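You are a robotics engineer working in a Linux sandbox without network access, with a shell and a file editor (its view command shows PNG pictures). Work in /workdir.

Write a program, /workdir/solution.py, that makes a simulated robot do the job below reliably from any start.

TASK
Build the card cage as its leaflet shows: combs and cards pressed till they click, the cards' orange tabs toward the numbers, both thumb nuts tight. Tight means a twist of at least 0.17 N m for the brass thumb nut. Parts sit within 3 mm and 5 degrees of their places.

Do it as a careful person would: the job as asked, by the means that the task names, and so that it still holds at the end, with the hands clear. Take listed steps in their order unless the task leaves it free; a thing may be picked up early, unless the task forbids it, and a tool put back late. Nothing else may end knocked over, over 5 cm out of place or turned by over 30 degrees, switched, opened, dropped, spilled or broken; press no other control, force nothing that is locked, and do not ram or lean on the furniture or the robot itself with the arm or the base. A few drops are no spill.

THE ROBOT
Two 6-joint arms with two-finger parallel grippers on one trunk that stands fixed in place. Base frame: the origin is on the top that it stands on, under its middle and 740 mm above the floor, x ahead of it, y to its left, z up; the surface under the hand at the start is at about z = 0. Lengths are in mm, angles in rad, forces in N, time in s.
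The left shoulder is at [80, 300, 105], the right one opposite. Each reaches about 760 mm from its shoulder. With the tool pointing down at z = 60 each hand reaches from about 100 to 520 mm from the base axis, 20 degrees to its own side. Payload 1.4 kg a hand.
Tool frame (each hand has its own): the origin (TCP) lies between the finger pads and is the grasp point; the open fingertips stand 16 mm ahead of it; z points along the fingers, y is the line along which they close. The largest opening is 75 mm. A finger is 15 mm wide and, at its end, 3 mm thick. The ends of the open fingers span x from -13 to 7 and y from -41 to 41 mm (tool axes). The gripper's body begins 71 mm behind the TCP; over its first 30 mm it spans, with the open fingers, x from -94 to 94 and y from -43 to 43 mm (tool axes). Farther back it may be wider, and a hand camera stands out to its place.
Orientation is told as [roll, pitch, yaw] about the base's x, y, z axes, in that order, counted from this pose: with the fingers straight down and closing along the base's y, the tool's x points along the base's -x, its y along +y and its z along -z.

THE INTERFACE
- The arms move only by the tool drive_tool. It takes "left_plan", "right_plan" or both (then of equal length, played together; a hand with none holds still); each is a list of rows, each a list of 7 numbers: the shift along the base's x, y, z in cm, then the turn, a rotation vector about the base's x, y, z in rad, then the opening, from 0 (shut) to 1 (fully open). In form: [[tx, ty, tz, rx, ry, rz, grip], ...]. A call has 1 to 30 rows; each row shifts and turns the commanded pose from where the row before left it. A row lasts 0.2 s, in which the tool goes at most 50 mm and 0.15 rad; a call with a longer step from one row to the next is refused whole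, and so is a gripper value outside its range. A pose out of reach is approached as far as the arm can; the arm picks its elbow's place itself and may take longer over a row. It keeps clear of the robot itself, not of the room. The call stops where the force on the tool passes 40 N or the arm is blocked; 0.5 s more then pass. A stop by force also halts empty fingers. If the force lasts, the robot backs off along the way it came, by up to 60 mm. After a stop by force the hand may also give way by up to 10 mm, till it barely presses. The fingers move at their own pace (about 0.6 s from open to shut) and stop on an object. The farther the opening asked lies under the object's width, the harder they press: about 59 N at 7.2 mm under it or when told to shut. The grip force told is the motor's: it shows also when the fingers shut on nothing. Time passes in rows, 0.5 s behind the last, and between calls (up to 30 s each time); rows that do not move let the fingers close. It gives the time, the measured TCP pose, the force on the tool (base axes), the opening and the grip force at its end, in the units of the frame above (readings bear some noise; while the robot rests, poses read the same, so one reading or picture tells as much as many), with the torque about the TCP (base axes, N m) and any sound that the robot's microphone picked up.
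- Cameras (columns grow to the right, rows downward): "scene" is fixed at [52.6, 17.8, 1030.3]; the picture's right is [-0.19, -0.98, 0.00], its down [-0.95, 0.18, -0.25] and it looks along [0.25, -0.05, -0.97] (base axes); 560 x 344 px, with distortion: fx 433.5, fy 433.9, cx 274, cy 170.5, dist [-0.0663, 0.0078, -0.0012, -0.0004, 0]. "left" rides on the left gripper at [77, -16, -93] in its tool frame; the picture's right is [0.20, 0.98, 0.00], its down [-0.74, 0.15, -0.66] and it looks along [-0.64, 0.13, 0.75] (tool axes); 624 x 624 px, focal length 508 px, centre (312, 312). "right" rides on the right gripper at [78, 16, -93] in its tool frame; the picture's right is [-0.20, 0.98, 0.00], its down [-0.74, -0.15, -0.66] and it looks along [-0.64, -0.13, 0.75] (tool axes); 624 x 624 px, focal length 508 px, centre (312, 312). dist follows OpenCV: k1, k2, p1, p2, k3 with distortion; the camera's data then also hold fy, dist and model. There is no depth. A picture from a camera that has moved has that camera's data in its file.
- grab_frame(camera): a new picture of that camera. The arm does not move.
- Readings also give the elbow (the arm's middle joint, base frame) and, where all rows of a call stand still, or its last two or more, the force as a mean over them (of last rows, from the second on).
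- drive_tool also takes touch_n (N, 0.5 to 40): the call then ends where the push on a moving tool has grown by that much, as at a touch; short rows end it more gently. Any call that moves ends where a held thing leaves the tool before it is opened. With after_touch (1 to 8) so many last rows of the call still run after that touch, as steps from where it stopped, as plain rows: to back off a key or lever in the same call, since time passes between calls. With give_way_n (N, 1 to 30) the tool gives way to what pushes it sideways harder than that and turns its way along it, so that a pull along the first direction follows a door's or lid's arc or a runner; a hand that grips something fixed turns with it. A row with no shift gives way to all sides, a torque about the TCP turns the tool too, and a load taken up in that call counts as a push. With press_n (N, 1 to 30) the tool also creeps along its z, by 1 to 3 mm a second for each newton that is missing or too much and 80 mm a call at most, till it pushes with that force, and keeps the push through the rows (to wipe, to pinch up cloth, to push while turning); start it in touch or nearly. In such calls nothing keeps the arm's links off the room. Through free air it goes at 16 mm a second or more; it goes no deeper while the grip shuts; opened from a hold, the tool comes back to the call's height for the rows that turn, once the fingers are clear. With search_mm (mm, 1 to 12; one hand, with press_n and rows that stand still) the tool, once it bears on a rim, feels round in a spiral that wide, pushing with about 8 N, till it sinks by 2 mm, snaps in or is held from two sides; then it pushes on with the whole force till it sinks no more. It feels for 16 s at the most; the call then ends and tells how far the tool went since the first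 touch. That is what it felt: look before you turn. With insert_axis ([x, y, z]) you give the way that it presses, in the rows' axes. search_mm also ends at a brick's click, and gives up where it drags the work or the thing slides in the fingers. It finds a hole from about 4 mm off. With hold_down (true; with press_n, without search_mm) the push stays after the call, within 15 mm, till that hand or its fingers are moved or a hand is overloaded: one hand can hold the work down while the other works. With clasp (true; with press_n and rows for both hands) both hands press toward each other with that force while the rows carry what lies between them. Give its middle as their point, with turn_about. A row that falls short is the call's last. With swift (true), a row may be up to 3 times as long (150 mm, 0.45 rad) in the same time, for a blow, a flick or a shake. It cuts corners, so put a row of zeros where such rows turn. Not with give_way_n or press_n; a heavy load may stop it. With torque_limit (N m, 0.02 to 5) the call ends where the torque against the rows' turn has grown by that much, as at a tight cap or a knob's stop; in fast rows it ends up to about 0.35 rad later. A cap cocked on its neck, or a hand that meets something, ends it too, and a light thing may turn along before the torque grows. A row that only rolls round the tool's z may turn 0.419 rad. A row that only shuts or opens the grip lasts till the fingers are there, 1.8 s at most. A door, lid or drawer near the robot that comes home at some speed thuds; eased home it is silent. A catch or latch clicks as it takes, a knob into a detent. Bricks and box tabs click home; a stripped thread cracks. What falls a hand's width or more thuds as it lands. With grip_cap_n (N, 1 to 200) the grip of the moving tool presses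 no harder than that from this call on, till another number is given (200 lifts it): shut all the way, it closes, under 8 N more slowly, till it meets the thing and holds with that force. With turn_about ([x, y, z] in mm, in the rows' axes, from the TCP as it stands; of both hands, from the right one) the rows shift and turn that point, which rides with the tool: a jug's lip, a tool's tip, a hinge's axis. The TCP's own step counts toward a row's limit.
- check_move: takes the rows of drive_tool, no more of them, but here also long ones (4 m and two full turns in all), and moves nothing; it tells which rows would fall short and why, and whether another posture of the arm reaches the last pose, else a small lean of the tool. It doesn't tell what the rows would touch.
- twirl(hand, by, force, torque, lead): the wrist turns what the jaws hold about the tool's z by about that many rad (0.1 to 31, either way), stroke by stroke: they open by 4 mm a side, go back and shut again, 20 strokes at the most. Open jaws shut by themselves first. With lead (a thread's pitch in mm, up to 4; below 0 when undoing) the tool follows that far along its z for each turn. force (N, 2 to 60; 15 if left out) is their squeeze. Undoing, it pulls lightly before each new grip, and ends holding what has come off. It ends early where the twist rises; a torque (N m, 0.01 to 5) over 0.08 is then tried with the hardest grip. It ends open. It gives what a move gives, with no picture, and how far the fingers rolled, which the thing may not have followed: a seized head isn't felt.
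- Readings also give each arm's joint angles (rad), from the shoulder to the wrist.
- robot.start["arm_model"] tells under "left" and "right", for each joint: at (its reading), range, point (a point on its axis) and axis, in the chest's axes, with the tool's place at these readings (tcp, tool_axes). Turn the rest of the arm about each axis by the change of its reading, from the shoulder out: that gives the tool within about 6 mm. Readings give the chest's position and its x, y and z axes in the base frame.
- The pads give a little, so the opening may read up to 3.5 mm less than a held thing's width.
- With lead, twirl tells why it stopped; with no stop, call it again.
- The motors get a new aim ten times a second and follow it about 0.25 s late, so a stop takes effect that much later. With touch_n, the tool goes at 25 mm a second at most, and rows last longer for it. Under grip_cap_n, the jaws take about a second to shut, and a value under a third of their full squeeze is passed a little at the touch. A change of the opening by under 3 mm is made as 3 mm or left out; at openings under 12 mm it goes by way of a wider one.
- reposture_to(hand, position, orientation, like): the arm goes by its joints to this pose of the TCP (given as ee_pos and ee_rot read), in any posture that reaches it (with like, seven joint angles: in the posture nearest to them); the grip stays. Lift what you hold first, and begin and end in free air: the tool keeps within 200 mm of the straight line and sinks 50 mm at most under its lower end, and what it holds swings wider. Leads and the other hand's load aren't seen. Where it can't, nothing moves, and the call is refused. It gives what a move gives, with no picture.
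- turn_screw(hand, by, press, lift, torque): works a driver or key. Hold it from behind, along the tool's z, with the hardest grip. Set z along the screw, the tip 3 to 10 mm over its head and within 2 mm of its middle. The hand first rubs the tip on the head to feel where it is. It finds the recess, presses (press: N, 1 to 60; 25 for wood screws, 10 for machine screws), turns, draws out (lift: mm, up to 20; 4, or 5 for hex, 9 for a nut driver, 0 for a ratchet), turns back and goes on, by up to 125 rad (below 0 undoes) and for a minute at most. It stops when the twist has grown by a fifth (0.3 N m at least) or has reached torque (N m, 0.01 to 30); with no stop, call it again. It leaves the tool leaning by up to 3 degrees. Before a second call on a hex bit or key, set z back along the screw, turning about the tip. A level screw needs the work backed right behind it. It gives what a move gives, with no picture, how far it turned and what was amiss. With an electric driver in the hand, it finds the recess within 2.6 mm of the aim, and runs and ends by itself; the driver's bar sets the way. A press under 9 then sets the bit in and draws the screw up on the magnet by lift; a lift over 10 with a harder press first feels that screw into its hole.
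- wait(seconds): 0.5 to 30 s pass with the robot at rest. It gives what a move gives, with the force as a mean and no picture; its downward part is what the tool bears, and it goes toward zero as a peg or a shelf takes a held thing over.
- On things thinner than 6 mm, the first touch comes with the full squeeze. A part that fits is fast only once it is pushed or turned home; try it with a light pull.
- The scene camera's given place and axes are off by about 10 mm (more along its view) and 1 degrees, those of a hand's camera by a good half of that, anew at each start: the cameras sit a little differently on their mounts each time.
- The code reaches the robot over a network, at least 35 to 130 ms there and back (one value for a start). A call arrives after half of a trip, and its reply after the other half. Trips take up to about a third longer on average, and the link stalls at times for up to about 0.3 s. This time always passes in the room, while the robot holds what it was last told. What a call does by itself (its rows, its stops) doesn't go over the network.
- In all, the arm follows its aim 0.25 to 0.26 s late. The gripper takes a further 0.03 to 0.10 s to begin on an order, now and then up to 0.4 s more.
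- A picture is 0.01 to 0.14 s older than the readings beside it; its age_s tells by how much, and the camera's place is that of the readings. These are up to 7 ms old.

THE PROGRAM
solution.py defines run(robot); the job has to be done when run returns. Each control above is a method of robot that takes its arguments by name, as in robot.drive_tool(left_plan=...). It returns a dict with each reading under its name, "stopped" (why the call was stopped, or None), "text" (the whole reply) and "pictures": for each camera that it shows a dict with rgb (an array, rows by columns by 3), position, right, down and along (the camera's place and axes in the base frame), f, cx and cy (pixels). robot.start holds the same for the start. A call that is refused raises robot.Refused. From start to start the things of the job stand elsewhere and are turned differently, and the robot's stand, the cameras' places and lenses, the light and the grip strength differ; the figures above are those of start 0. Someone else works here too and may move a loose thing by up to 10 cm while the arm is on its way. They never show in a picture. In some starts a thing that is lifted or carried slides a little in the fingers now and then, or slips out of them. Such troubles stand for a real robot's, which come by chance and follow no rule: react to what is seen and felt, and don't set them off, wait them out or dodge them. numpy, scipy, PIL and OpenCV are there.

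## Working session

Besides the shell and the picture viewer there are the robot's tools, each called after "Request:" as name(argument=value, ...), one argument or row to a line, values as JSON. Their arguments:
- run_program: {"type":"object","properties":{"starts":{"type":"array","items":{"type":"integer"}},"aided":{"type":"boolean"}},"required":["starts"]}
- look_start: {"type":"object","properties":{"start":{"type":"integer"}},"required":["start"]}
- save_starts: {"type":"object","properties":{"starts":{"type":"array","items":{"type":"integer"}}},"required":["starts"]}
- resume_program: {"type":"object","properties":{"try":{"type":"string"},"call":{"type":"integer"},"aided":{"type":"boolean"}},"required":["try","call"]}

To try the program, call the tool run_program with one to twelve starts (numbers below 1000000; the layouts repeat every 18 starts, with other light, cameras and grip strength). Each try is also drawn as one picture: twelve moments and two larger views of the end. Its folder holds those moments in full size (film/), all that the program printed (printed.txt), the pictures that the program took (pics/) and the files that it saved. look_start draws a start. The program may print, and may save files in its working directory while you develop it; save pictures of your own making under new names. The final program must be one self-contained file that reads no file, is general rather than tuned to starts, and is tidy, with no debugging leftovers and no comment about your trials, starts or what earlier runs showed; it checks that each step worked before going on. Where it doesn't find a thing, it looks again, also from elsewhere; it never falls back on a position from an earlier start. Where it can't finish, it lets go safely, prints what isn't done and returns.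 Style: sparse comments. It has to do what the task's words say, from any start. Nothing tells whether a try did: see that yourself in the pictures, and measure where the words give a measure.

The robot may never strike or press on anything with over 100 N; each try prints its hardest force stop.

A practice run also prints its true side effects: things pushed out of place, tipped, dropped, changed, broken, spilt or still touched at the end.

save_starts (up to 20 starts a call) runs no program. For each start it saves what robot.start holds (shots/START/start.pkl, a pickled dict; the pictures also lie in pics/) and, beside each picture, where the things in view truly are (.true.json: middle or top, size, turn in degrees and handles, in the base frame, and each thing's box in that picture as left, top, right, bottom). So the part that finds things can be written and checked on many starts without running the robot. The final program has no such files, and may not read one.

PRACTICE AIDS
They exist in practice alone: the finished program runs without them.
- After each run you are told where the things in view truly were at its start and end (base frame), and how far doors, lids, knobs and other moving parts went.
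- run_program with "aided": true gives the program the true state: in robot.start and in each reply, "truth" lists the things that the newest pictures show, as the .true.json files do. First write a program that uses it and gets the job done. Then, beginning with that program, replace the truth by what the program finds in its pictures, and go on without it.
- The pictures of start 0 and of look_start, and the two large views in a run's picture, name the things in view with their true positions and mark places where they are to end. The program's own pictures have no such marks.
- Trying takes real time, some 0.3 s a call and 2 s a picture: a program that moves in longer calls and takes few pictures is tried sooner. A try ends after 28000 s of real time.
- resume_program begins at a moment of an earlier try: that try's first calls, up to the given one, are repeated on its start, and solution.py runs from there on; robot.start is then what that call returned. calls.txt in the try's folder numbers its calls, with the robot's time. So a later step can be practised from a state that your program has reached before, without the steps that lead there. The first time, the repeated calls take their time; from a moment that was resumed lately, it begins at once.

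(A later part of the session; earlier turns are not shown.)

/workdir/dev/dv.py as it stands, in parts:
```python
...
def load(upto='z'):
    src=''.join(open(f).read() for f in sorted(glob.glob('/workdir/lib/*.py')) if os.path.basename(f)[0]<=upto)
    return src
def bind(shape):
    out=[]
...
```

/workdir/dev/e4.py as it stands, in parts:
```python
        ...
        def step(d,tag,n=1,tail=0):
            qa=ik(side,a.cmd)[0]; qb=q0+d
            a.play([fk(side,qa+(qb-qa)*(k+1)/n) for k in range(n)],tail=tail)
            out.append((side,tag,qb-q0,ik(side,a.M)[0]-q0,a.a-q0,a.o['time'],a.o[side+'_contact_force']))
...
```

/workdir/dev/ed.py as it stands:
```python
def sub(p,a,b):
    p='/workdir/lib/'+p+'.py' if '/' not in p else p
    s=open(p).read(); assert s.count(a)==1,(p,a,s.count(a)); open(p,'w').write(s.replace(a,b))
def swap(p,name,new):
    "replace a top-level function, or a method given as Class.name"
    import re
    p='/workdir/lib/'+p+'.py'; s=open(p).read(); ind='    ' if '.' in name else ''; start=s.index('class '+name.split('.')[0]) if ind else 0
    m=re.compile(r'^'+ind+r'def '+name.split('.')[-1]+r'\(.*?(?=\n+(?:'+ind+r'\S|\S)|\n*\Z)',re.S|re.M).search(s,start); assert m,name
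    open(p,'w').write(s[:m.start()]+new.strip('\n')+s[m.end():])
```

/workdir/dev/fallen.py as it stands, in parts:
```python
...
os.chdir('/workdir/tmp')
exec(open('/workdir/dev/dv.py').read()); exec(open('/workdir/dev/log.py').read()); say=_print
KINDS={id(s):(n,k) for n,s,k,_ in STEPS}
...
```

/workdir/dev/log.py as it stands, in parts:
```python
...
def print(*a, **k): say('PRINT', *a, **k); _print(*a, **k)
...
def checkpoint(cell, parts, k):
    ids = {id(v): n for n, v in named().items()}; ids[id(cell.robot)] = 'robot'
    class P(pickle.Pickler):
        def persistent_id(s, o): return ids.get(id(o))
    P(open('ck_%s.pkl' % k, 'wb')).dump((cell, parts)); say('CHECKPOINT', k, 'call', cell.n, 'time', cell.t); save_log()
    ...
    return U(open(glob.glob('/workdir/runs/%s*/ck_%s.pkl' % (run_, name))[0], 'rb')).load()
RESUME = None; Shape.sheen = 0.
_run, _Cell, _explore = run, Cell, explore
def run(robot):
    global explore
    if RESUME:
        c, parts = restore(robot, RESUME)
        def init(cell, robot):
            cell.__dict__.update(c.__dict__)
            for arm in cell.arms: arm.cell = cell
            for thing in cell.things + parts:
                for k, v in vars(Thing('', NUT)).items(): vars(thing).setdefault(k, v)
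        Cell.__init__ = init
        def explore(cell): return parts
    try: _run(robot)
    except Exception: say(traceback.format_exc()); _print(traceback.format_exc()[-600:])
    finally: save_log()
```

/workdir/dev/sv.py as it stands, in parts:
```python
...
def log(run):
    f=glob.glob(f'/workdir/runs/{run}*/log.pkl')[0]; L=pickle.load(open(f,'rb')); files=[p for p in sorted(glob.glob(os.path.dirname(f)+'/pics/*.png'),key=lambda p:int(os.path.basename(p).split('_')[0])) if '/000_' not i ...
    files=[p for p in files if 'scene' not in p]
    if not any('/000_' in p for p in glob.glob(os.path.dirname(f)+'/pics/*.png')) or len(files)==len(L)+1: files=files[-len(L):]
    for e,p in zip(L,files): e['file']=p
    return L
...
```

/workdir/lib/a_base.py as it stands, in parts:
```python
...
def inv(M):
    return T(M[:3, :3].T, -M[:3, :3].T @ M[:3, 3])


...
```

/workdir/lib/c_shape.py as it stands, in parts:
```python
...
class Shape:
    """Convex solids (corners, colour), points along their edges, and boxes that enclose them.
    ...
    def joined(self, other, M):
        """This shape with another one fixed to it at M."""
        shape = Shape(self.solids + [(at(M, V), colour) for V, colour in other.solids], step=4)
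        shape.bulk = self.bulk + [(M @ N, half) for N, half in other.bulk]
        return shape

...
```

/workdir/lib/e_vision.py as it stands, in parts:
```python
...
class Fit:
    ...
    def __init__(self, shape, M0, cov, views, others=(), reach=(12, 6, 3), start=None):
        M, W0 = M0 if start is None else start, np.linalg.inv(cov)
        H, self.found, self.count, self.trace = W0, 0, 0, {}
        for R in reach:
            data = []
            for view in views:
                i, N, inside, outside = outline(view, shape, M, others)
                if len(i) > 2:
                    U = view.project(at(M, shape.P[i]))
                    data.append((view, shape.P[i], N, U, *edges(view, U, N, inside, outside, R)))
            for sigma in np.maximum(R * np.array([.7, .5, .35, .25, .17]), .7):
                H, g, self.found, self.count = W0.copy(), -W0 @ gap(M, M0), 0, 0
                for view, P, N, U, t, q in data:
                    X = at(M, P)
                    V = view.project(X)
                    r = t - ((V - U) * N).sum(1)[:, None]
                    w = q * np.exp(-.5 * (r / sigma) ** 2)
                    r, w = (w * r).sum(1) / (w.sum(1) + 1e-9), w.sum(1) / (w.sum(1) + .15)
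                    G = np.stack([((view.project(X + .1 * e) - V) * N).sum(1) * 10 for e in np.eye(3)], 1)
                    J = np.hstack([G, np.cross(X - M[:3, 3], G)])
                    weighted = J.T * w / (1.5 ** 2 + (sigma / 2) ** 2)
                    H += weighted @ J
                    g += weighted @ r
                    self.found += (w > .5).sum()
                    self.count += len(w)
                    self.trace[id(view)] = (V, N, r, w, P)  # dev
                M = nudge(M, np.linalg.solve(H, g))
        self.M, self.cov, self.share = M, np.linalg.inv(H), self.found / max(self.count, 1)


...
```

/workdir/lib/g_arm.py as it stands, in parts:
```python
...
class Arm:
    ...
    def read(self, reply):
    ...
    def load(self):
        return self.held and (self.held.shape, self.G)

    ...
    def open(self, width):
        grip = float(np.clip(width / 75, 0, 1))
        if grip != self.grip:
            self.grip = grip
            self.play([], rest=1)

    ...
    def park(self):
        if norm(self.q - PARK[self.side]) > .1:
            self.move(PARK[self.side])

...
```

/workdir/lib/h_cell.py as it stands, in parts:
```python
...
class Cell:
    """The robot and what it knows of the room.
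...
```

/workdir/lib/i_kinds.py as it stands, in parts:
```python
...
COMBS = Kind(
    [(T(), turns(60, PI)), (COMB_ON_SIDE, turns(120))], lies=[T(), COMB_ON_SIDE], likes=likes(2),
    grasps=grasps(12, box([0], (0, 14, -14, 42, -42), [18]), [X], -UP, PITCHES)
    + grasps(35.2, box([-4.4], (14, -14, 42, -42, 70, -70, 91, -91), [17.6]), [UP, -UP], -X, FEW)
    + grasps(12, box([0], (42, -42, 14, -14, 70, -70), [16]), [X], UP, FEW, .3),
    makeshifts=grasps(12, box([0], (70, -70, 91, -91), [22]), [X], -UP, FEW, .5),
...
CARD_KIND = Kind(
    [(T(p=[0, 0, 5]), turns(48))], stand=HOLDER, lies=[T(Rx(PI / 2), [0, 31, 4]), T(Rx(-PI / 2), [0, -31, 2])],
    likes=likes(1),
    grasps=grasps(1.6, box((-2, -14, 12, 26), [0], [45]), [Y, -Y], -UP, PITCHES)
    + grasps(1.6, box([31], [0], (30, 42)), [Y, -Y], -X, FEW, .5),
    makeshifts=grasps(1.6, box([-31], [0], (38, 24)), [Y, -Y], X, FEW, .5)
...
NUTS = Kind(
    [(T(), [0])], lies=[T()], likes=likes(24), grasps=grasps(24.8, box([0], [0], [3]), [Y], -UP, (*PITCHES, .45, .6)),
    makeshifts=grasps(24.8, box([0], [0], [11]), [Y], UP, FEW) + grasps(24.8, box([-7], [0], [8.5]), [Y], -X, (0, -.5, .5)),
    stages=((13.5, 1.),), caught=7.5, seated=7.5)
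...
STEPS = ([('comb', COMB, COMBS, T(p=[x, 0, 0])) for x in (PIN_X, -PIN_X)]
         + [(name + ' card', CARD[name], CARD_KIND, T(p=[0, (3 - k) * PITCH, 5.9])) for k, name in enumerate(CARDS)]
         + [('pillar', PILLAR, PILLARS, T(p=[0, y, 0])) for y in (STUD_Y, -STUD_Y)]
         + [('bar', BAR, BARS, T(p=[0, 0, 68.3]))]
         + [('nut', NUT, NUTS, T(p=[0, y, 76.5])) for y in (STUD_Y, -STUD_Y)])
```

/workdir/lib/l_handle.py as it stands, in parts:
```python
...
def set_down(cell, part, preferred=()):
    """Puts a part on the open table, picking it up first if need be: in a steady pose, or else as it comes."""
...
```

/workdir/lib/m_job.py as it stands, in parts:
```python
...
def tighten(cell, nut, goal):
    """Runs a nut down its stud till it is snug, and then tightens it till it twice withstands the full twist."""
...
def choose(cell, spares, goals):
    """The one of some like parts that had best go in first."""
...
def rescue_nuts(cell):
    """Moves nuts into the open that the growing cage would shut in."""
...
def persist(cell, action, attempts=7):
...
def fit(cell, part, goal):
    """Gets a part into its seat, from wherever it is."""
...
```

```bash
cd /workdir && cat > tmp/e.py <<'EOF'
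exec(open('/workdir/dev/ed.py').read())
sub('e_vision', "        H, self.found, self.count, self.trace = W0, 0, 0, {}\n", "")
sub('e_vision', "                    self.trace[id(view)] = (V, N, r, w, P)  # dev\n", "")
sub('/workdir/dev/dv.py', "    return src\n", """    src=src.replace("                    self.count += len(w)\\n","                    self.count += len(w); self.trace[id(view)] = (V, N, r, w, P)\\n").replace("np.linalg.inv(cov)\\n        for R in reach","np.linalg.inv(cov); self.trace = {}\\n        for R in reach")
    return src
""")
swap('m_job', 'build', '''
def do_step(cell, parts, k):
    name, shape, kind, seat = STEPS[k]
    if kind in (COMBS, CARD_KIND):
        with contextlib.suppress(Trouble):
            persist(cell, lambda: rescue_nuts(cell), 3)
    goals = [cell.cage.M @ step[3] for step in STEPS[k:] if step[0] == name]
    part = choose(cell, [part for part in parts if part.name == name and not part.done], goals)
    persist(cell, lambda: fit(cell, part, goals[0]))
    if kind is NUTS:
        persist(cell, lambda: tighten(cell, part, goals[0]), 3)
    part.M, part.done, cell.part = goals[0], True, None
    if kind is COMBS:
        cell.things.remove(part)
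        cell.cage.shape = cell.cage.shape.joined(shape, seat)
''')
swap('m_job', 'run', '''
def run(robot):
    cell, k = Cell(robot), 0
    try:
        parts = explore(cell)
        for k in range(len(STEPS)):
            do_step(cell, parts, k)
    except (Trouble, robot.Refused) as trouble:
        print('Stopped: %s. Not done: %s.' % (trouble, ', '.join(step[0] for step in STEPS[k:])))
    for arm in cell.arms:
        with contextlib.suppress(Trouble, robot.Refused):
            if arm.held:
                set_down(cell, arm.held, [arm.held.home])
        with contextlib.suppress(Trouble, robot.Refused):
            arm.park()
''')
sub('/workdir/dev/log.py', "RESUME = None; Shape.sheen = 0.\n_run, _Cell, _explore = run, Cell, explore\n", """RESUME = None; Shape.sheen = 0.
_run, _Cell, _explore, _do_step = run, Cell, explore, do_step
def explore(cell):
    parts = _explore(cell); checkpoint(cell, parts, -1); return parts
def do_step(cell, parts, k):
    if k < sum(p.done for p in parts): return
    _do_step(cell, parts, k); checkpoint(cell, parts, k)
""")
EOF
python3 tmp/e.py && ./mk dev/log.py && echo ok
```

```text
ok
```

Request:
run_program(
  starts=[50,51,52,53],
  aided=true,
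)

```text
start 50: the program ran to its end; ended at 2663 s after 1269 calls; force stops 0; side effects: none; picture: runs/041_start50/film.png
truly, at the start (base frame, mm): spacer pillar middle [303.0, -420.0, 38.0], turned -90.0 degrees; spacer pillar middle [303.0, -475.0, 38.0], turned -90.0 degrees; locking bar middle [176.0, -267.0, 9.0], turned -109.0 degrees; guide comb middle [311.0, -238.0, 18.0], turned -82.0 degrees; guide comb middle [138.0, -497.0, 6.0], turned 145.0 degrees; power card middle [418.0, -541.0, 37.0], turned -90.0 degrees; processor card middle [418.0, -71.0, 37.0], turned -90.0 degrees; memory card middle [418.0, 19.0, 37.0], turned -90.0 degrees; memory card middle [418.0, -451.0, 37.0], turned -90.0 degrees; video card middle [288.0, -61.0, 37.0], turned -90.0 degrees; sound card middle [418.0, -26.0, 37.0], turned -90.0 degrees; port card middle [418.0, -496.0, 37.0], turned -90.0 degrees; brass thumb nut middle [503.0, -273.0, 7.0], turned -92.0 degrees; brass thumb nut middle [493.0, -330.0, 7.0], turned -81.0 degrees; steel thumb nut middle [374.0, 324.0, 76.0], turned -90.0 degrees; cooling fan middle [374.0, 380.0, 62.0], turned -90.0 degrees
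truly, at the end (base frame, mm): spacer pillar middle [417.0, -136.0, 46.0], turned -67.0 degrees; spacer pillar middle [303.0, -475.0, 38.0], turned -90.0 degrees; locking bar middle [176.0, -267.0, 9.0], turned -109.0 degrees; guide comb middle [377.0, -260.0, 30.0], turned -90.0 degrees; guide comb middle [459.0, -260.0, 30.0], turned -90.0 degrees; power card middle [418.0, -177.0, 49.0], turned -90.0 degrees; processor card middle [418.0, -205.0, 49.0], turned -90.0 degrees; memory card middle [418.0, -233.0, 49.0], turned -90.0 degrees; memory card middle [418.0, -261.0, 49.0], turned -90.0 degrees; video card middle [418.0, -289.0, 49.0], turned -90.0 degrees; sound card middle [418.0, -317.0, 49.0], turned -90.0 degrees; port card middle [418.0, -345.0, 49.0], turned -90.0 degrees; brass thumb nut middle [174.0, -84.0, 7.0], turned -32.0 degrees; brass thumb nut middle [256.0, 14.0, 7.0], turned -19.0 degrees; steel thumb nut middle [374.0, 324.0, 76.0], turned -90.0 degrees; cooling fan middle [374.0, 380.0, 62.0], turned -90.0 degrees
trying again: the pillar is not home
trying again: the pillar is not where it was
trying again: the pillar is nowhere to be seen
trying again: the pillar is nowhere to be seen
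trying again: the pillar is nowhere to be seen
trying again: the pillar is nowhere to be seen
Stopped: the pillar is nowhere to be seen. Not done: pillar, pillar, bar, nut, nut.

start 51: the program ran to its end; ended at 81 s after 50 calls; force stops 0; side effects: none; picture: runs/041_start51/film.png
truly, at the start (base frame, mm): spacer pillar middle [303.0, -220.0, 38.0], turned -90.0 degrees; spacer pillar middle [303.0, -275.0, 38.0], turned -90.0 degrees; locking bar middle [237.0, -51.0, 10.0], turned -88.0 degrees; guide comb middle [500.0, -124.0, 6.0], turned -90.0 degrees; guide comb middle [127.0, 12.0, 6.0], turned 94.0 degrees; power card middle [418.0, -341.0, 37.0], turned -90.0 degrees; processor card middle [418.0, 129.0, 37.0], turned -90.0 degrees; memory card middle [418.0, 219.0, 37.0], turned -90.0 degrees; memory card middle [418.0, -251.0, 37.0], turned -90.0 degrees; video card middle [288.0, 139.0, 37.0], turned -90.0 degrees; sound card middle [418.0, 174.0, 37.0], turned -90.0 degrees; port card middle [418.0, -296.0, 37.0], turned -90.0 degrees; brass thumb nut middle [508.0, -384.0, 7.0], turned 60.0 degrees; brass thumb nut middle [341.0, -81.0, 7.0], turned 151.0 degrees; scrap tray middle [398.0, 365.0, 11.0], turned -90.0 degrees; steel thumb nut middle [374.0, 524.0, 76.0], turned -90.0 degrees
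truly, at the end (base frame, mm): spacer pillar middle [303.0, -220.0, 38.0], turned -90.0 degrees; spacer pillar middle [303.0, -275.0, 38.0], turned -90.0 degrees; locking bar middle [237.0, -51.0, 10.0], turned -88.0 degrees; guide comb middle [500.0, -124.0, 6.0], turned -90.0 degrees; guide comb middle [127.0, 12.0, 6.0], turned 94.0 degrees; power card middle [418.0, -341.0, 37.0], turned -90.0 degrees; processor card middle [418.0, 129.0, 37.0], turned -90.0 degrees; memory card middle [418.0, 219.0, 37.0], turned -90.0 degrees; memory card middle [418.0, -251.0, 37.0], turned -90.0 degrees; video card middle [288.0, 139.0, 37.0], turned -90.0 degrees; sound card middle [418.0, 174.0, 37.0], turned -90.0 degrees; port card middle [418.0, -296.0, 37.0], turned -90.0 degrees; brass thumb nut middle [508.0, -384.0, 7.0], turned 60.0 degrees; brass thumb nut middle [341.0, -81.0, 7.0], turned 151.0 degrees; scrap tray middle [398.0, 365.0, 11.0], turned -90.0 degrees; steel thumb nut middle [374.0, 524.0, 76.0], turned -90.0 degrees
Stopped: stopped on the way: stopped in row 10 (right hand): the arm was blocked (forearm on something outside); the commanded pose is now the measured one. Not done: comb, comb, red card, black card, green card, green card, blue card, yellow card, white card, pillar, pillar, bar, nut, nut.

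start 52: the program ran to its end; ended at 1608 s after 996 calls; force stops 0; side effects: none; picture: runs/041_start52/film.png
truly, at the start (base frame, mm): spacer pillar middle [303.0, -220.0, 38.0], turned -90.0 degrees; spacer pillar middle [303.0, -275.0, 38.0], turned -90.0 degrees; locking bar middle [221.0, -66.0, 13.0], turned -88.0 degrees; guide comb middle [319.0, -49.0, 18.0], turned -89.0 degrees; guide comb middle [265.0, 2.0, 18.0], turned -94.0 degrees; power card middle [418.0, -341.0, 37.0], turned -90.0 degrees; processor card middle [418.0, 129.0, 37.0], turned -90.0 degrees; memory card middle [418.0, 219.0, 37.0], turned -90.0 degrees; memory card middle [418.0, -251.0, 37.0], turned -90.0 degrees; video card middle [288.0, 139.0, 37.0], turned -90.0 degrees; sound card middle [418.0, 174.0, 37.0], turned -90.0 degrees; port card middle [418.0, -296.0, 37.0], turned -90.0 degrees; brass thumb nut middle [172.0, -111.0, 7.0], turned -124.0 degrees; brass thumb nut middle [555.0, -268.0, 7.0], turned -12.0 degrees; scrap tray middle [398.0, 365.0, 11.0], turned -90.0 degrees; steel thumb nut middle [374.0, 524.0, 76.0], turned -90.0 degrees
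truly, at the end (base frame, mm): spacer pillar middle [418.0, 64.0, 46.0], turned -39.0 degrees; spacer pillar middle [418.0, -185.0, 46.0], turned -55.0 degrees; locking bar middle [418.0, -60.0, 84.0], turned -90.0 degrees; guide comb middle [377.0, -60.0, 30.0], turned -90.0 degrees; guide comb middle [459.0, -60.0, 30.0], turned -90.0 degrees; power card middle [418.0, 23.0, 49.0], turned -90.0 degrees; processor card middle [418.0, -4.0, 49.0], turned -90.0 degrees; memory card middle [418.0, -32.0, 49.0], turned -90.0 degrees; memory card middle [418.0, -61.0, 49.0], turned -90.0 degrees; video card middle [418.0, -89.0, 49.0], turned -90.0 degrees; sound card middle [418.0, -117.0, 49.0], turned -90.0 degrees; port card middle [418.0, -145.0, 49.0], turned -90.0 degrees; brass thumb nut middle [418.0, 64.0, 95.0], turned -102.0 degrees; brass thumb nut middle [418.0, -184.0, 95.0], turned 119.0 degrees; scrap tray middle [398.0, 365.0, 11.0], turned -90.0 degrees; steel thumb nut middle [374.0, 524.0, 76.0], turned -90.0 degrees
trying again: the nut is not where it was

start 53: the program ran to its end; ended at 1543 s after 1061 calls; force stops 1, the hardest at 44 N; side effects: none; picture: runs/041_start53/film.png
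truly, at the start (base frame, mm): spacer pillar middle [303.0, -220.0, 38.0], turned -90.0 degrees; spacer pillar middle [303.0, -275.0, 38.0], turned -90.0 degrees; locking bar middle [178.0, -10.0, 4.0], turned -89.0 degrees; guide comb middle [287.0, -63.0, 6.0], turned -92.0 degrees; guide comb middle [258.0, -50.0, 18.0], turned -90.0 degrees; power card middle [418.0, -341.0, 37.0], turned -90.0 degrees; processor card middle [418.0, 129.0, 37.0], turned -90.0 degrees; memory card middle [418.0, 219.0, 37.0], turned -90.0 degrees; memory card middle [418.0, -251.0, 37.0], turned -90.0 degrees; video card middle [288.0, 139.0, 37.0], turned -90.0 degrees; sound card middle [418.0, 174.0, 37.0], turned -90.0 degrees; port card middle [418.0, -296.0, 37.0], turned -90.0 degrees; brass thumb nut middle [365.0, -209.0, 7.0], turned 113.0 degrees; brass thumb nut middle [331.0, -320.0, 7.0], turned 175.0 degrees; scrap tray middle [398.0, 365.0, 11.0], turned -90.0 degrees; steel thumb nut middle [374.0, 524.0, 76.0], turned -90.0 degrees
truly, at the end (base frame, mm): spacer pillar middle [418.0, 64.0, 46.0], turned -58.0 degrees; spacer pillar middle [418.0, -184.0, 46.0], turned -74.0 degrees; locking bar middle [418.0, -60.0, 84.0], turned -90.0 degrees; guide comb middle [377.0, -60.0, 30.0], turned 90.0 degrees; guide comb middle [459.0, -60.0, 30.0], turned -90.0 degrees; power card middle [418.0, 23.0, 49.0], turned -90.0 degrees; processor card middle [418.0, -4.0, 49.0], turned -90.0 degrees; memory card middle [418.0, -33.0, 49.0], turned -90.0 degrees; memory card middle [418.0, -61.0, 49.0], turned -90.0 degrees; video card middle [418.0, -89.0, 49.0], turned -90.0 degrees; sound card middle [418.0, -117.0, 49.0], turned -90.0 degrees; port card middle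 [418.0, -145.0, 49.0], turned -90.0 degrees; brass thumb nut middle [418.0, 64.0, 95.0], turned 135.0 degrees; brass thumb nut middle [418.0, -184.0, 95.0], turned -116.0 degrees; scrap tray middle [398.0, 365.0, 11.0], turned -90.0 degrees; cooling fan middle [374.0, 580.0, 62.0], turned -90.0 degrees
trying again: the yellow card is not home
```

```bash
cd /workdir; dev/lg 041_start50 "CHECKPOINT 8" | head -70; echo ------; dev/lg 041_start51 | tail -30
```

```text
CHECKPOINT 8 call 581 time 889.0
real time 855 cpu 141
> take [581] t=889 real=858 pillar [ 308. -418.   38.] r 0.2 G[-3  2 49] z[ 0.4 -0.2 -0.9] sp24
  pic 183 [585] right pillar 99/102 [ 0.1  0.8  0.2 -0.  -0.2 -0.1] cage 
  pic 184 [588] right pillar 100/102 [ 0.1  0.   0.1 -0.2 -0.1 -0.1] cage 
      truth spacer pillar [303.0, -420.0, 38.0] -92.0 0
      truth spacer pillar [303.0, -475.0, 38.0] -90.0 0
  pic 185 [594] right pillar 41/41 [ 1.  -1.   1.  -0.4 -0.5 -0. ] cage 
< take widths [74.9, 13.7] [ 309.3 -417.2   76.5]
      truth spacer pillar [304.0, -420.0, 77.0] -92.0 0
      truth spacer pillar [303.0, -475.0, 38.0] -90.0 0
> insert [594] t=911 real=876 right 
  pic 186 [598] left pillar 43/43 [-0.8  1.1 -0.3  0.5  1.2  0. ] cage err [ -2.4   0.1 102.3   0.3   1.6   0.3]
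  pic 187 [599] right pillar 45/47 [-0.5 -0.6  0.4 -0.4 -0.  -0.1] cage err [ -2.6  -0.6 102.2  -0.2   1.6   0.2]
  pic 188 [602] left pillar 37/38 [ 0.3  0.1  0.2  0.   0.1 -0. ] cage err [ 0.3 -0.4 90.6  0.1 -0.1 -0.1]
  pic 189 [603] right pillar 36/45 [-0.2 -0.1  0.1  0.1  0.  -0.1] cage err [ 0.2 -1.3 90.1  0.1 -0.1 -0.2]
  pic 190 [605] left pillar 37/37 [ 0.2  0.1  0.1  0.   0.  -0. ] cage err [-0.  -0.4 90.1  0.1 -0.1 -0.2]
  pic 191 [606] right pillar 36/45 [-0.2 -0.   0.  -0.   0.  -0. ] cage err [-0.1 -0.4 90.1  0.  -0.1 -0.2]
> enter [606] t=929 real=905  
  pic 192 [608] left pillar 37/38 [-0.7  0.2 -0.1 -0.  -0.   0. ] cage err [ 0.6  0.3 57.7  0.1 -0.2 -0.2]
  pic 193 [609] right pillar 26/45 [-0.1 -0.   0.1 -0.   0.  -0. ] cage err [ 0.5  0.4 57.9  0.  -0.2 -0.2]
  pic 194 [611] left pillar 31/38 [-1.1  0.4 -0.3  0.   0.1 -0. ] cage err [ 0.2  0.9 27.1 -0.2 -0.2  0.2]
  pic 195 [612] right pillar None cage err [ 0.3  0.5 27.6 -0.2 -0.2  0.2]
   [613] right drive_tool ["touch 3 [-1.3 -0.6 -0.7]
  pic 196 [614] left pillar 30/37 [-0.2  0.1 -0.2  0.   0.2 -0. ] cage err [ 0.2  1.  27.4 -0.2 -0.1  0.2]
  pic 197 [615] right pillar None cage err [ 0.2  0.8 27.4 -0.3 -0.1  0.2]
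   [616] right drive_tool ["touch 3 [-1.3 -0.5 -1.7]
  pic 198 [617] left pillar 30/37 [-0.2  0.1 -0.2  0.   0.2 -0. ] cage err [ 0.3  0.5 27.4 -0.3  0.   0.2]
  pic 199 [618] right pillar None cage err [ 0.3  0.5 27.3 -0.3  0.   0.2]
   [619] right drive_tool ["touch 3 [-1.8 -0.5 -0.1]
  pic 200 [620] left pillar 31/38 [-0.1  0.1 -0.3  0.   0.3 -0. ] cage err [ 0.4  0.7 27.  -0.3  0.3  0.1]
  pic 201 [621] right pillar None cage err [ 0.4  0.6 27.  -0.3  0.3  0.1]
   [622] right drive_tool ["touch 3 [-1.6 -1.4 -0.5]
  pic 202 [623] left pillar 32/39 [-0.4  0.3 -0.4  0.   0.3 -0. ] cage err [ 0.3  0.8 26.7 -0.1  0.2  0.1]
  pic 203 [624] right pillar None cage err [ 0.3  0.5 26.8 -0.1  0.2  0.1]
   [625] right drive_tool ["touch 3 [-0.5 -0.6  1.9]
  pic 204 [626] left pillar 32/39 [ 0.2  0.3 -0.6  0.   0.1 -0. ] cage err [ 0.3  1.1 26.  -0.1  0.5  0.1]
  pic 205 [627] right pillar None cage err [ 0.3  0.7 26.  -0.2  0.5  0.1]
   [628] right drive_tool ["touch 3 [-1.8 -1.4 -1.1]
  pic 206 [629] left pillar 32/39 [-0.6  0.3 -0.6  0.   0.2 -0. ] cage err [ 0.2  0.6 25.7  0.   0.6  0. ]
  pic 207 [630] right pillar None cage err [ 0.2  0.5 25.7 -0.   0.6  0. ]
< enter widths [74.9, 13.2] [ 423.1 -132.3   71.4]
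      truth spacer pillar [418.0, -136.0, 46.0] -67.0 1
    push 7 F [-1.4 -0.5 12.7] T [ 0.03 -0.1   0.01] [-0.7  0.2 23.9 -0.2  1.2 -0. ]
    push 7 F [0.8 0.  4.7] T [ 0.06 -0.1  -0.01] [-0.7  0.5 25.  -0.1  1.   0.1]
    push 3 F [2.  1.7 1. ] T [-0.01 -0.04  0.02] [ 0.2  0.3 25.6 -0.1  1.1 -0.1]
  pic 208 [637] left pillar 52/100 [-0.2  1.2 -0.8 -0.1  0.2 -0. ] cage err [-0.2  1.2 24.8 -0.1  0.2 -0. ]
  pic 209 [638] right pillar None cage err [-0.2  1.2 24.8 -0.1  0.2 -0. ]
< insert widths [74.9, 27.1] [ 422.4 -131.5   70.5]
      truth spacer pillar [417.0, -136.0, 46.0] -67.0 0
PRINT trying again: the pillar is not home
> take [640] t=958 real=950 pillar [ 422. -132.   71.] r 0.5 G[-4  0 49] z[ 0.5  0.  -0.9] sp24
  pic 210 [645] right pillar None cage err [-0.2  1.2 24.8 -0.1  0.2 -0. ]
> lose [645] t=971 real=959 pillar [ 422. -132.   71.]
< lose TROUBLE the pillar is not where it was
< take TROUBLE the pillar is not where it was
PRINT trying again: the pillar is not where it was
> seek [647] t=974 real=961 pillar [ 422. -132.   71.]
  pic 211 [652] right cage 162/201 [0.8 0.7 0.4 0.  0.  0.1]  
  pic 212 [654] right cage 169/185 [ 0.5  0.9 -0.1  0.1  0.   0.1]  
  pic 213 [656] right cage 161/313 [ 0.4 -0.9  2.3 -0.1  0.1  0.2]  
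  HUNT pillar views 211 213 patch 317.0 -237.0 528.0 -26.0 -> 0.00 [ 0. -0. 34.] tilt 0 truth {(417.0, -136.0, 46.0): 0} cpu 2
  pic 214 [658] right cage 207/280 [ 0.3 -1.4 -0.4 -0.1  0.  -0.2]  
  pic 215 [660] right cage 277/318 [ 0.  -0.7 -0.2  0.   0.  -0. ]  
  pic 216 [662] right cage 315/404 [-0.7  1.1  0.1  0.1  0.2 -0.1]  
  pic 217 [664] right cage 262/283 [-0.9  1.  -1.   0.   0.2  0.1]  
  pic 218 [666] right cage 45/56 [ 1.   0.   0.3 -0.  -0.1  0. ]  
  pic 219 [668] right cage None  
  pic 220 [670] right cage 90/122 [-0.1  0.9 -0.2  0.   0.   0. ]  
  pic 221 [672] right cage 177/228 [ 0.9 -1.4 -0.3 -0.1 -0.1 -0.2]  
------
  pic 6 [18] right cage 272/420 [-5.5  0.1  8.8  1.5 -0.6  0.2]  
  pic 7 [20] right cage 312/483 [-1.2  0.5 -1.9  0.6  0.3  0. ]  
  pic 8 [22] right cage 312/482 [-0.9  0.3 -1.2  0.2  0.3 -0.1]  
  pic 9 [24] right cage 282/467 [ 1.4 -0.7  0.2 -0.  -0.1 -0.2]  
  pic 10 [26] right cage 313/484 [-1.1 -3.  -2.2 -0.3  0.2 -0. ]  
  pic 11 [28] right cage 312/482 [-0.8  0.4 -0.3 -0.1 -0.1  0.1]  
  pic 12 [31] left cage 357/470 [ 0.9 34.  -1.3  0.8  0.8 -1.1]  
  pic 13 [33] left cage 361/481 [ 1.8 -0.7  4.1 -0.9 -0.5 -0. ]  
  pic 14 [35] left cage 346/436 [ 0.2 -0.3 -1.  -0.   0.  -0.1]  
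  pic 15 [37] left cage 299/377 [ 1.4  1.6 -0.7  0.  -0.  -0. ]  
  pic 16 [39] left cage 314/408 [-0.5 -1.1  2.   0.1 -0.  -0.1]  
  pic 17 [41] left cage 115/170 [-1.4  5.9 -5.   0.6  0.1  0.2]  
  pic 18 [43] left cage None  
  pic 19 [46] right cage None  
  pic 20 [48] right cage None  
   [49] right drive_tool ['the right forearm leant on something, up to 42 N', 'hardest press of base, trunk or arm so far: 38 N', 'stopped in row 10 (right hand
PRINT Stopped: stopped on the way: stopped in row 10 (right hand): the arm was blocked (forearm on something outside); the commanded pose is now the measured on
   [50] right drive_tool ['the right forearm leant on something, up to 13 N', 'hardest press of base, trunk or arm so far: 38 N'] [-0.2  1.1  0.2]
real time 59 cpu 9
```

```bash
cd /workdir && python3 dev/pv.py 041_start50 4 400 190:400 191:400 192:400 193:400 194:400 195:400 208:400 209:400 210 211 212 213
```

```text
37 37; 37 45; 37 38; 27 45; 30 37; 20 45; 50 100; 4 100; 
```

View /workdir/tmp/a.png

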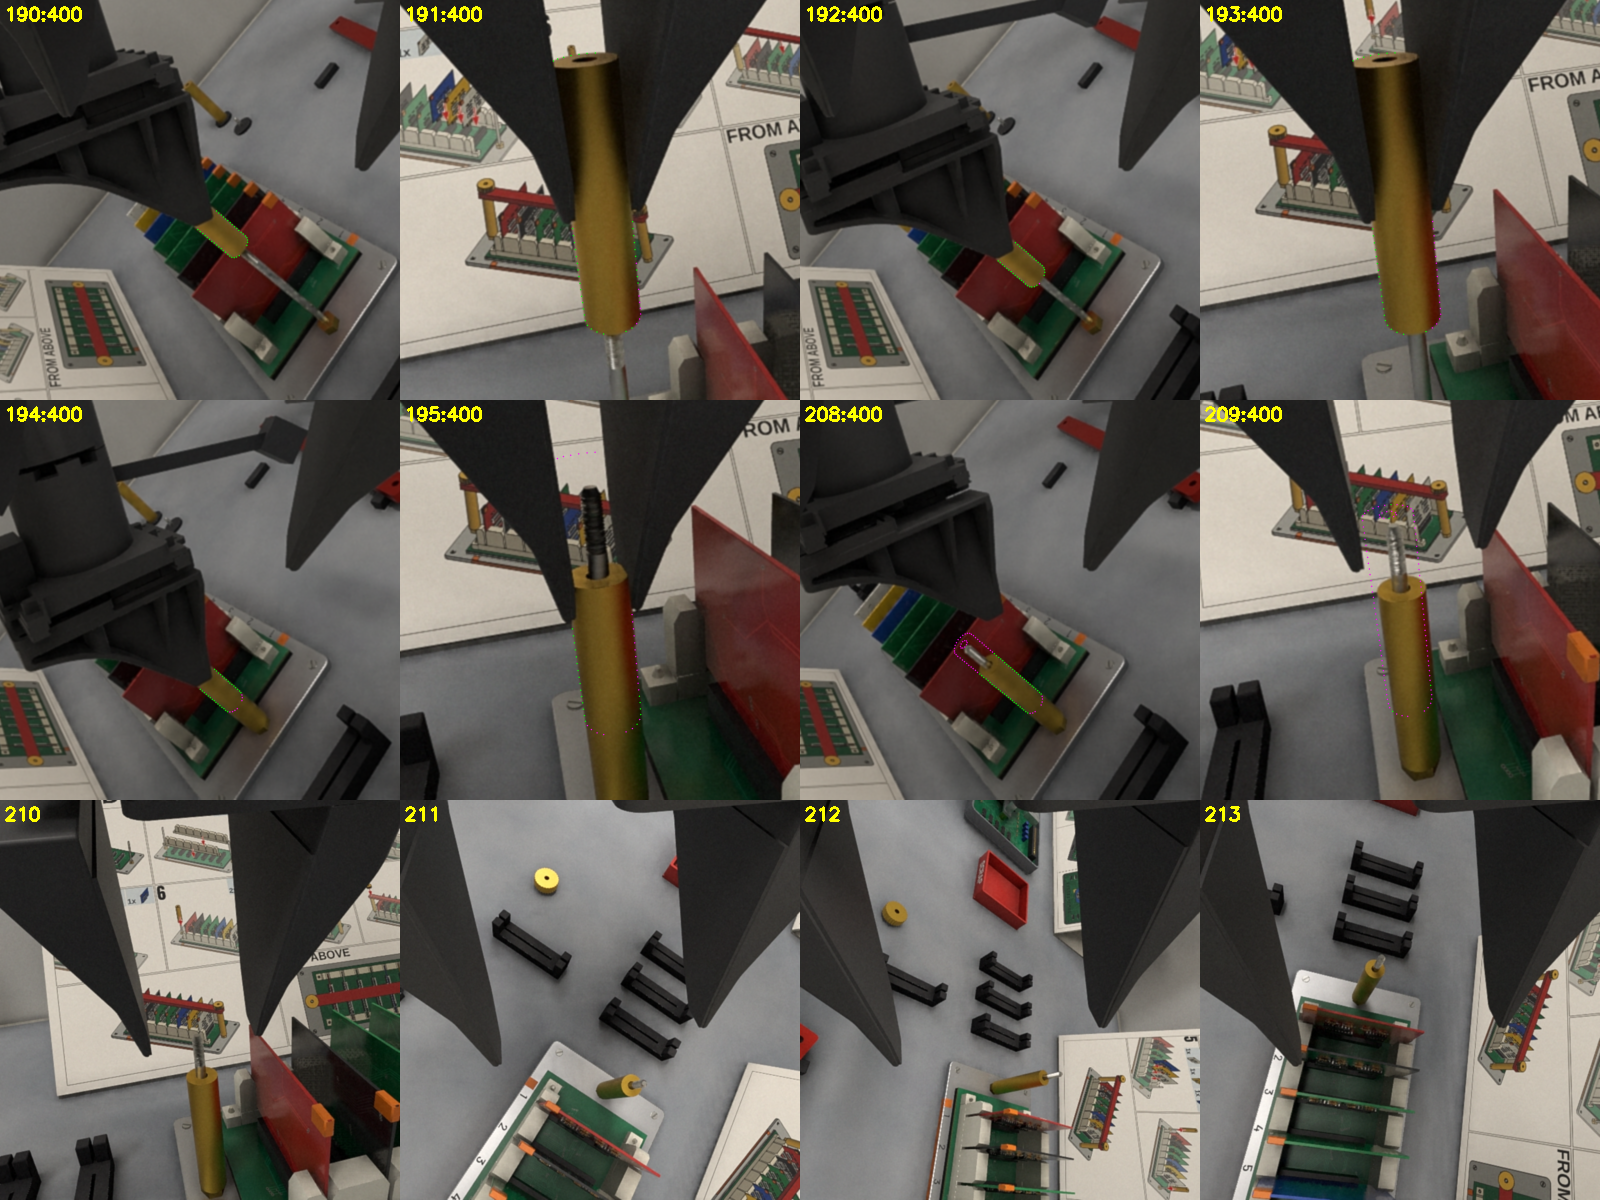

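```bash
cd /workdir && python3 dev/pv.py 041_start51 4 400 6a 7a 8a 10a 12a 13a 14a 16a 17a 18a 19a 20a; python3 - <<'EOF'
import pickle
L=pickle.load(open('/workdir/runs/041_start51/log.pkl','rb'))
for i in (6,7,11,12,16,17,20):
    print(i,[ (n,M[:3,3].round(1)) for n,M,w in L[i]['things']], L[i]['q'].round(2))
EOF
tail -4 runs/041_start51/calls.txt | cut -c1-300
```

```text
6 [('TRUNK', array([0., 0., 0.])), ('CAGE', array([ 418.3, -113.3,   11.6]))] [ 0.13 -0.49  0.26  1.32  0.38  1.25]
7 [('TRUNK', array([0., 0., 0.])), ('CAGE', array([ 417.9, -114.9,   11.6]))] [ 0.89 -0.2   0.33  1.05 -0.4   0.63]
11 [('TRUNK', array([0., 0., 0.])), ('CAGE', array([ 417. , -116.6,   11.6])), ('BENCH', array([ 417. , -116.6,   11.6]))] [ 0.25 -0.47  0.58  0.87  0.31  0.1 ]
12 [('TRUNK', array([0., 0., 0.])), ('CAGE', array([ 419.8, -107.2,   11.6])), ('BENCH', array([ 417. , -116.6,   11.6]))] [-0.74  0.52 -0.6   1.3  -0.22 -0.16]
16 [('TRUNK', array([0., 0., 0.])), ('CAGE', array([ 423.2, -108.4,   11.6])), ('BENCH', array([ 423.2, -108.4,   11.6]))] [-1.03  0.23 -0.07  0.97  0.38  1.67]
17 [('TRUNK', array([0., 0., 0.])), ('CAGE', array([ 423.2, -108.4,   11.6])), ('BENCH', array([ 423.2, -108.4,   11.6]))] [-0.6   0.07 -0.01  1.24  0.52  1.31]
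20 [('TRUNK', array([0., 0., 0.])), ('CAGE', array([ 423.2, -108.4,   11.6])), ('BENCH', array([ 423.2, -108.4,   11.6])), ('LEAFLET', array([640.7, -82.2,   0. ]))] [ 0.09 -0.56  0.78  0.63 -0.37 -0.97]
47 75.6 s drive_tool
48 75.7 s grab_frame
49 79.5 s drive_tool
50 81.4 s drive_tool
```

View /workdir/tmp/a.png

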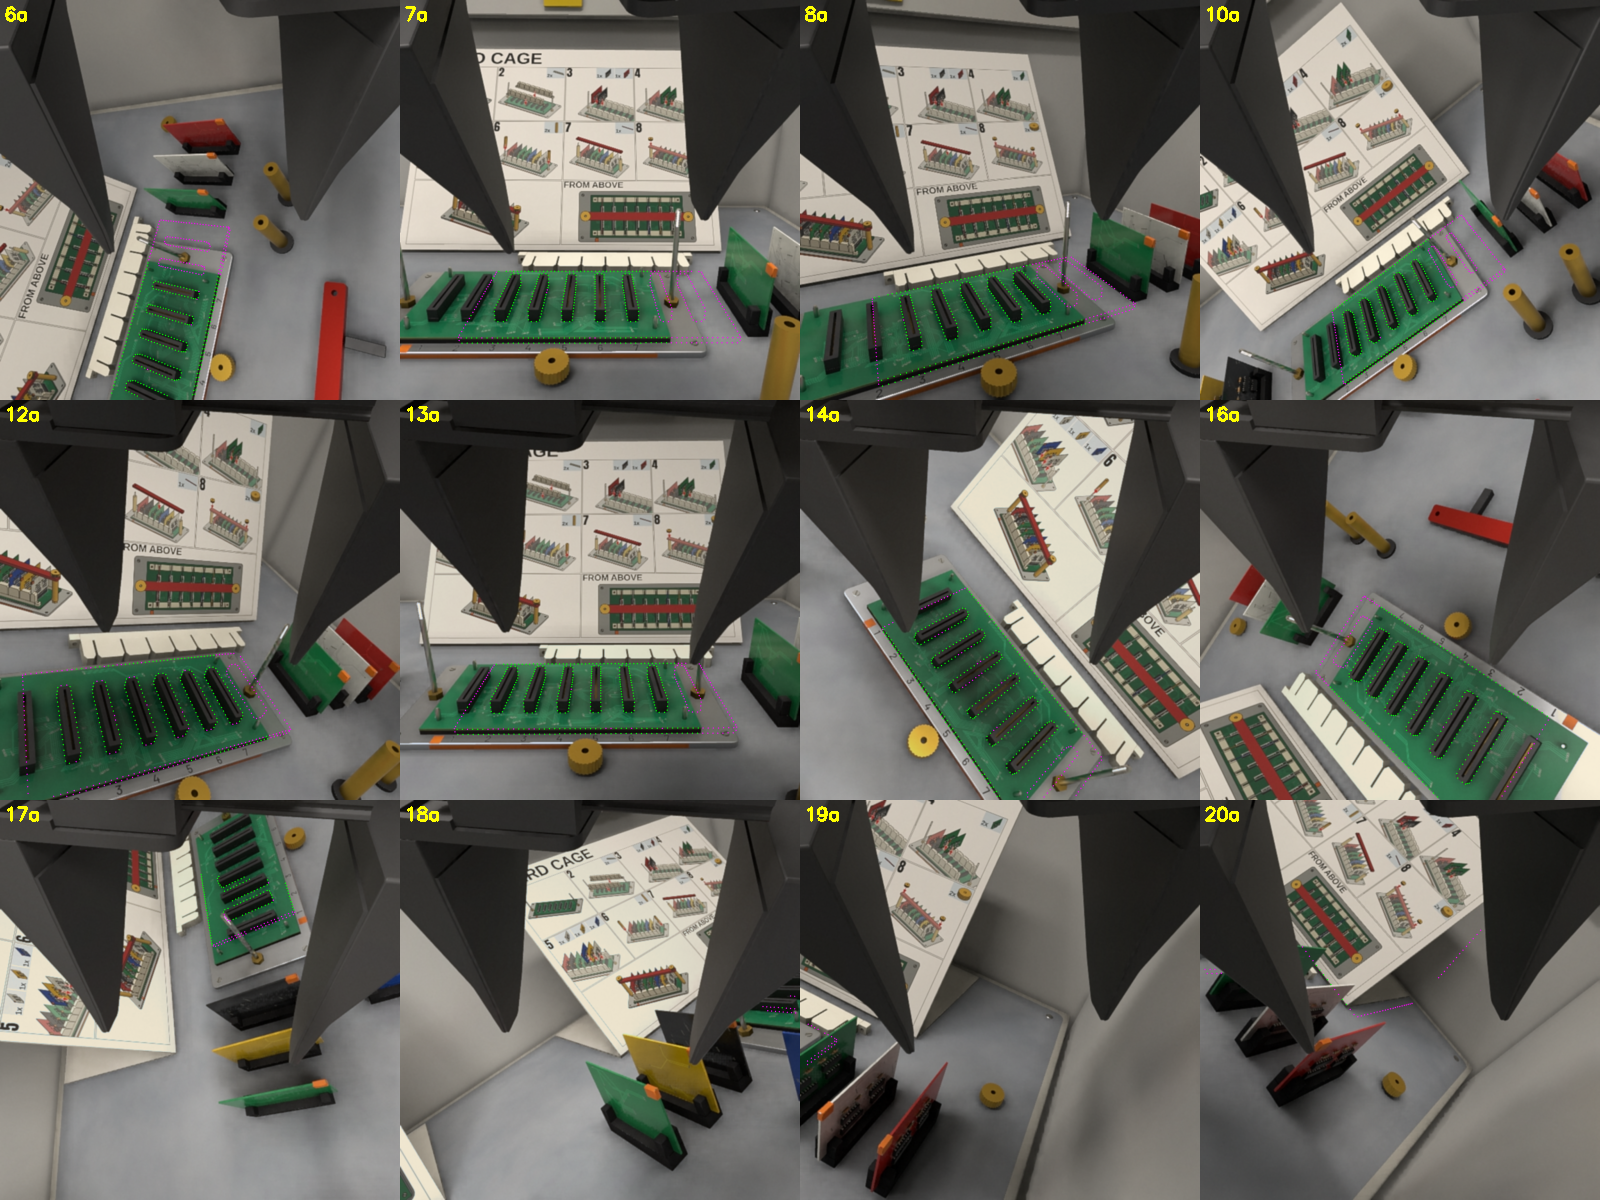

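```bash
cd /workdir && for r in runs/0{29,31,33,37,40,41}_start*; do echo $r $(grep -m7 "^  pic .* cage" $r/dev.txt | awk '{print $2":"$6}' | tr '\n' ' '); done; cat dev/sv.py | head -40; ls runs | tr '\n' ' '
```

```text
runs/029_start0 6:388/411 7:458/479 8:464/480 9:428/475 10:456/483 11:386/460 12:464/482
runs/029_start1 6:441/443 7:475/480 8:474/480 9:425/485 10:467/476 11:450/460 12:483/494
runs/031_start0 4:33/33 6:32/32 8:29/33 10:52/54 21:34/34 22:None 23:35/35
runs/033_start11 6:454/466 7:462/484 8:438/452 9:432/474 10:451/474 11:416/418 12:414/457
runs/033_start2 6:450/480 7:453/479 8:476/479 9:440/468 10:360/452 11:438/466 12:483/492
runs/033_start3 6:None 6:181/247 7:448/475 8:443/487 9:293/402 10:426/447 11:253/360
runs/033_start8 6:480/484 7:469/481 8:467/483 9:400/464 10:406/417 11:451/471 12:463/473
runs/037_start0 6:386/414 7:457/482 8:465/482 9:429/477 10:463/483 11:394/475 12:455/475
runs/037_start1 6:436/438 7:479/482 8:472/480 9:421/479 10:469/477 11:454/470 12:479/482
runs/040_start4 6:449/487 7:473/481 8:475/482 9:420/466 10:403/456 11:471/483 12:476/494
runs/040_start6 6:467/483 7:465/483 8:466/479 9:436/475 10:444/473 11:389/450 12:474/490
runs/041_start50 6:235/239 7:473/480 8:463/483 9:447/484 10:422/431 11:413/419 12:417/461
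runs/041_start51 6:272/420 7:312/483 8:312/482 9:282/467 10:313/484 11:312/482 12:357/470
runs/041_start52 6:450/483 7:473/483 8:471/480 9:413/464 10:443/483 11:370/461 12:474/482
runs/041_start53 6:435/482 7:460/482 8:475/480 9:431/472 10:466/475 11:436/464 12:471/496
"survey data loader"
exec(open('/workdir/dev/dv.py').read())
import json
COL = {'power': 'red', 'processor': 'black', 'memory': 'green', 'video': 'blue', 'sound': 'yellow', 'port': 'white'}
def shape_of(name): return CARD.get(name) or globals().get(name)
def view_of(e, white=None):
    p=dict(e['pic']); p['rgb']=cv2.imdecode(p['rgb'],1) if p['rgb'] is not None else cv2.imread(e['file'])[:,:,::-1]
    v=View(p,e['C'],e['white'] if white is None else white,[(shape_of(n),M) for n,M in e['covers']]); v.side=e['side']; v.q=e['q']; return v
def log(run):
    f=glob.glob(f'/workdir/runs/{run}*/log.pkl')[0]; L=pickle.load(open(f,'rb')); files=[p for p in sorted(glob.glob(os.path.dirname(f)+'/pics/*.png'),key=lambda p:int(os.path.basename(p).split('_')[0])) if '/000_' not in p]
    files=[p for p in files if 'scene' not in p]
    if not any('/000_' in p for p in glob.glob(os.path.dirname(f)+'/pics/*.png')) or len(files)==len(L)+1: files=files[-len(L):]
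    for e,p in zip(L,files): e['file']=p
    return L
SURVEYS=[os.path.basename(os.path.dirname(f)) for f in sorted(glob.glob('/workdir/runs/02[34]*/cal.pkl'))]
def true_things(L):
    d={}
    for e in L:
        for t in e['truth'] or []: d[(t['name'],*np.round(np.array(t['centre'])/4))]=t
    cage=[M for n,M,_ in L[-1]['things'] if n=='CAGE'][0]; out=[Thing('cage',CAGE,cage),Thing('trunk',TRUNK,T())]
    for t in d.values():
        pass
    REL = {'processor card': (0, 189), 'sound card': (0, 234), 'video card': (-130, 199), 'port card': (0, -236), 'power card': (0, -281)}
    K=[np.array(t['centre'][:2])-REL[t['name']] for t in d.values() if t['name'] in REL][0]; D=cage@inv(T(p=[*K,BOARD]))
    for t in d.values():
        w=t['name'].split(); R=Rz(np.radians(t['yaw']+90)); M=T(R,[*t['centre'][:2],t['foot_top_z'][0]])
        if w[-1]=='card': out+=[Thing(COL[w[0]],CARD[COL[w[0]]],M,'card'),Thing('holder',HOLDER,M)]
        if w[-1]=='pillar': out+=[Thing('pillar',PILLAR,M,'pillar'),Thing('peg',PEG,M)]
        if w[-1]=='comb':
            if t['tilt']>45: R=R@Ry(PI/2); M=T(R,t['centre']-R@COMB.middle)
            out.append(Thing('comb',COMB,M,'comb'))
        if w[-1]=='bar': out.append(Thing('bar',BAR,T(R,t['centre']-R@BAR.middle),'bar'))
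        if w[0]=='brass': out.append(Thing('nut',NUT,M,'nut'))
        if w[0]=='leaflet' and abs(t['centre'][1]-cage[1,3])<200: out.append(Thing('leaflet',LEAFLET,M))
        if out[-1].kind or w[-1] in('card','pillar','leaflet'): out[-1].t=t
    for t in out[2:]: t.M=D@t.M
    return out
def survey(run):
    L=log(run); white={s:table_white([view_of(e,np.ones(3)) for e in L if e['side']==s][:3]) for s in SIGN}
    views=[view_of(e,white[e['side']]) for e in L[6:]]
002_start0 003_start0 004_start5 005_start5 006_start0 006_start1 007_start0 008_start0 009_start0 010_start0 011_start0 012_start0 013_start0 014_start0 015_start0 016_start0 017_start0 018_start0 019_start0 020_start0 021_start0 022_start19 022_start26 023_start19 023_start21 023_start26 023_start29 024_start22 024_start23 024_start27 024_start28 024_start31 024_start32 024_start33 024_start35 025_start20 025_start28 025_start29 025_start39 026_start0 026_start1 027_start0 028_start0 029_start0 029_start1 030_start0 031_start0 032_start0 033_start11 033_start2 033_start3 033_start8 034_start2 035_start2 036_start2 037_start0 037_start1 038_start1 039_start1 040_start4 040_start6 041_start50 041_start51 041_start52 041_start53 
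```

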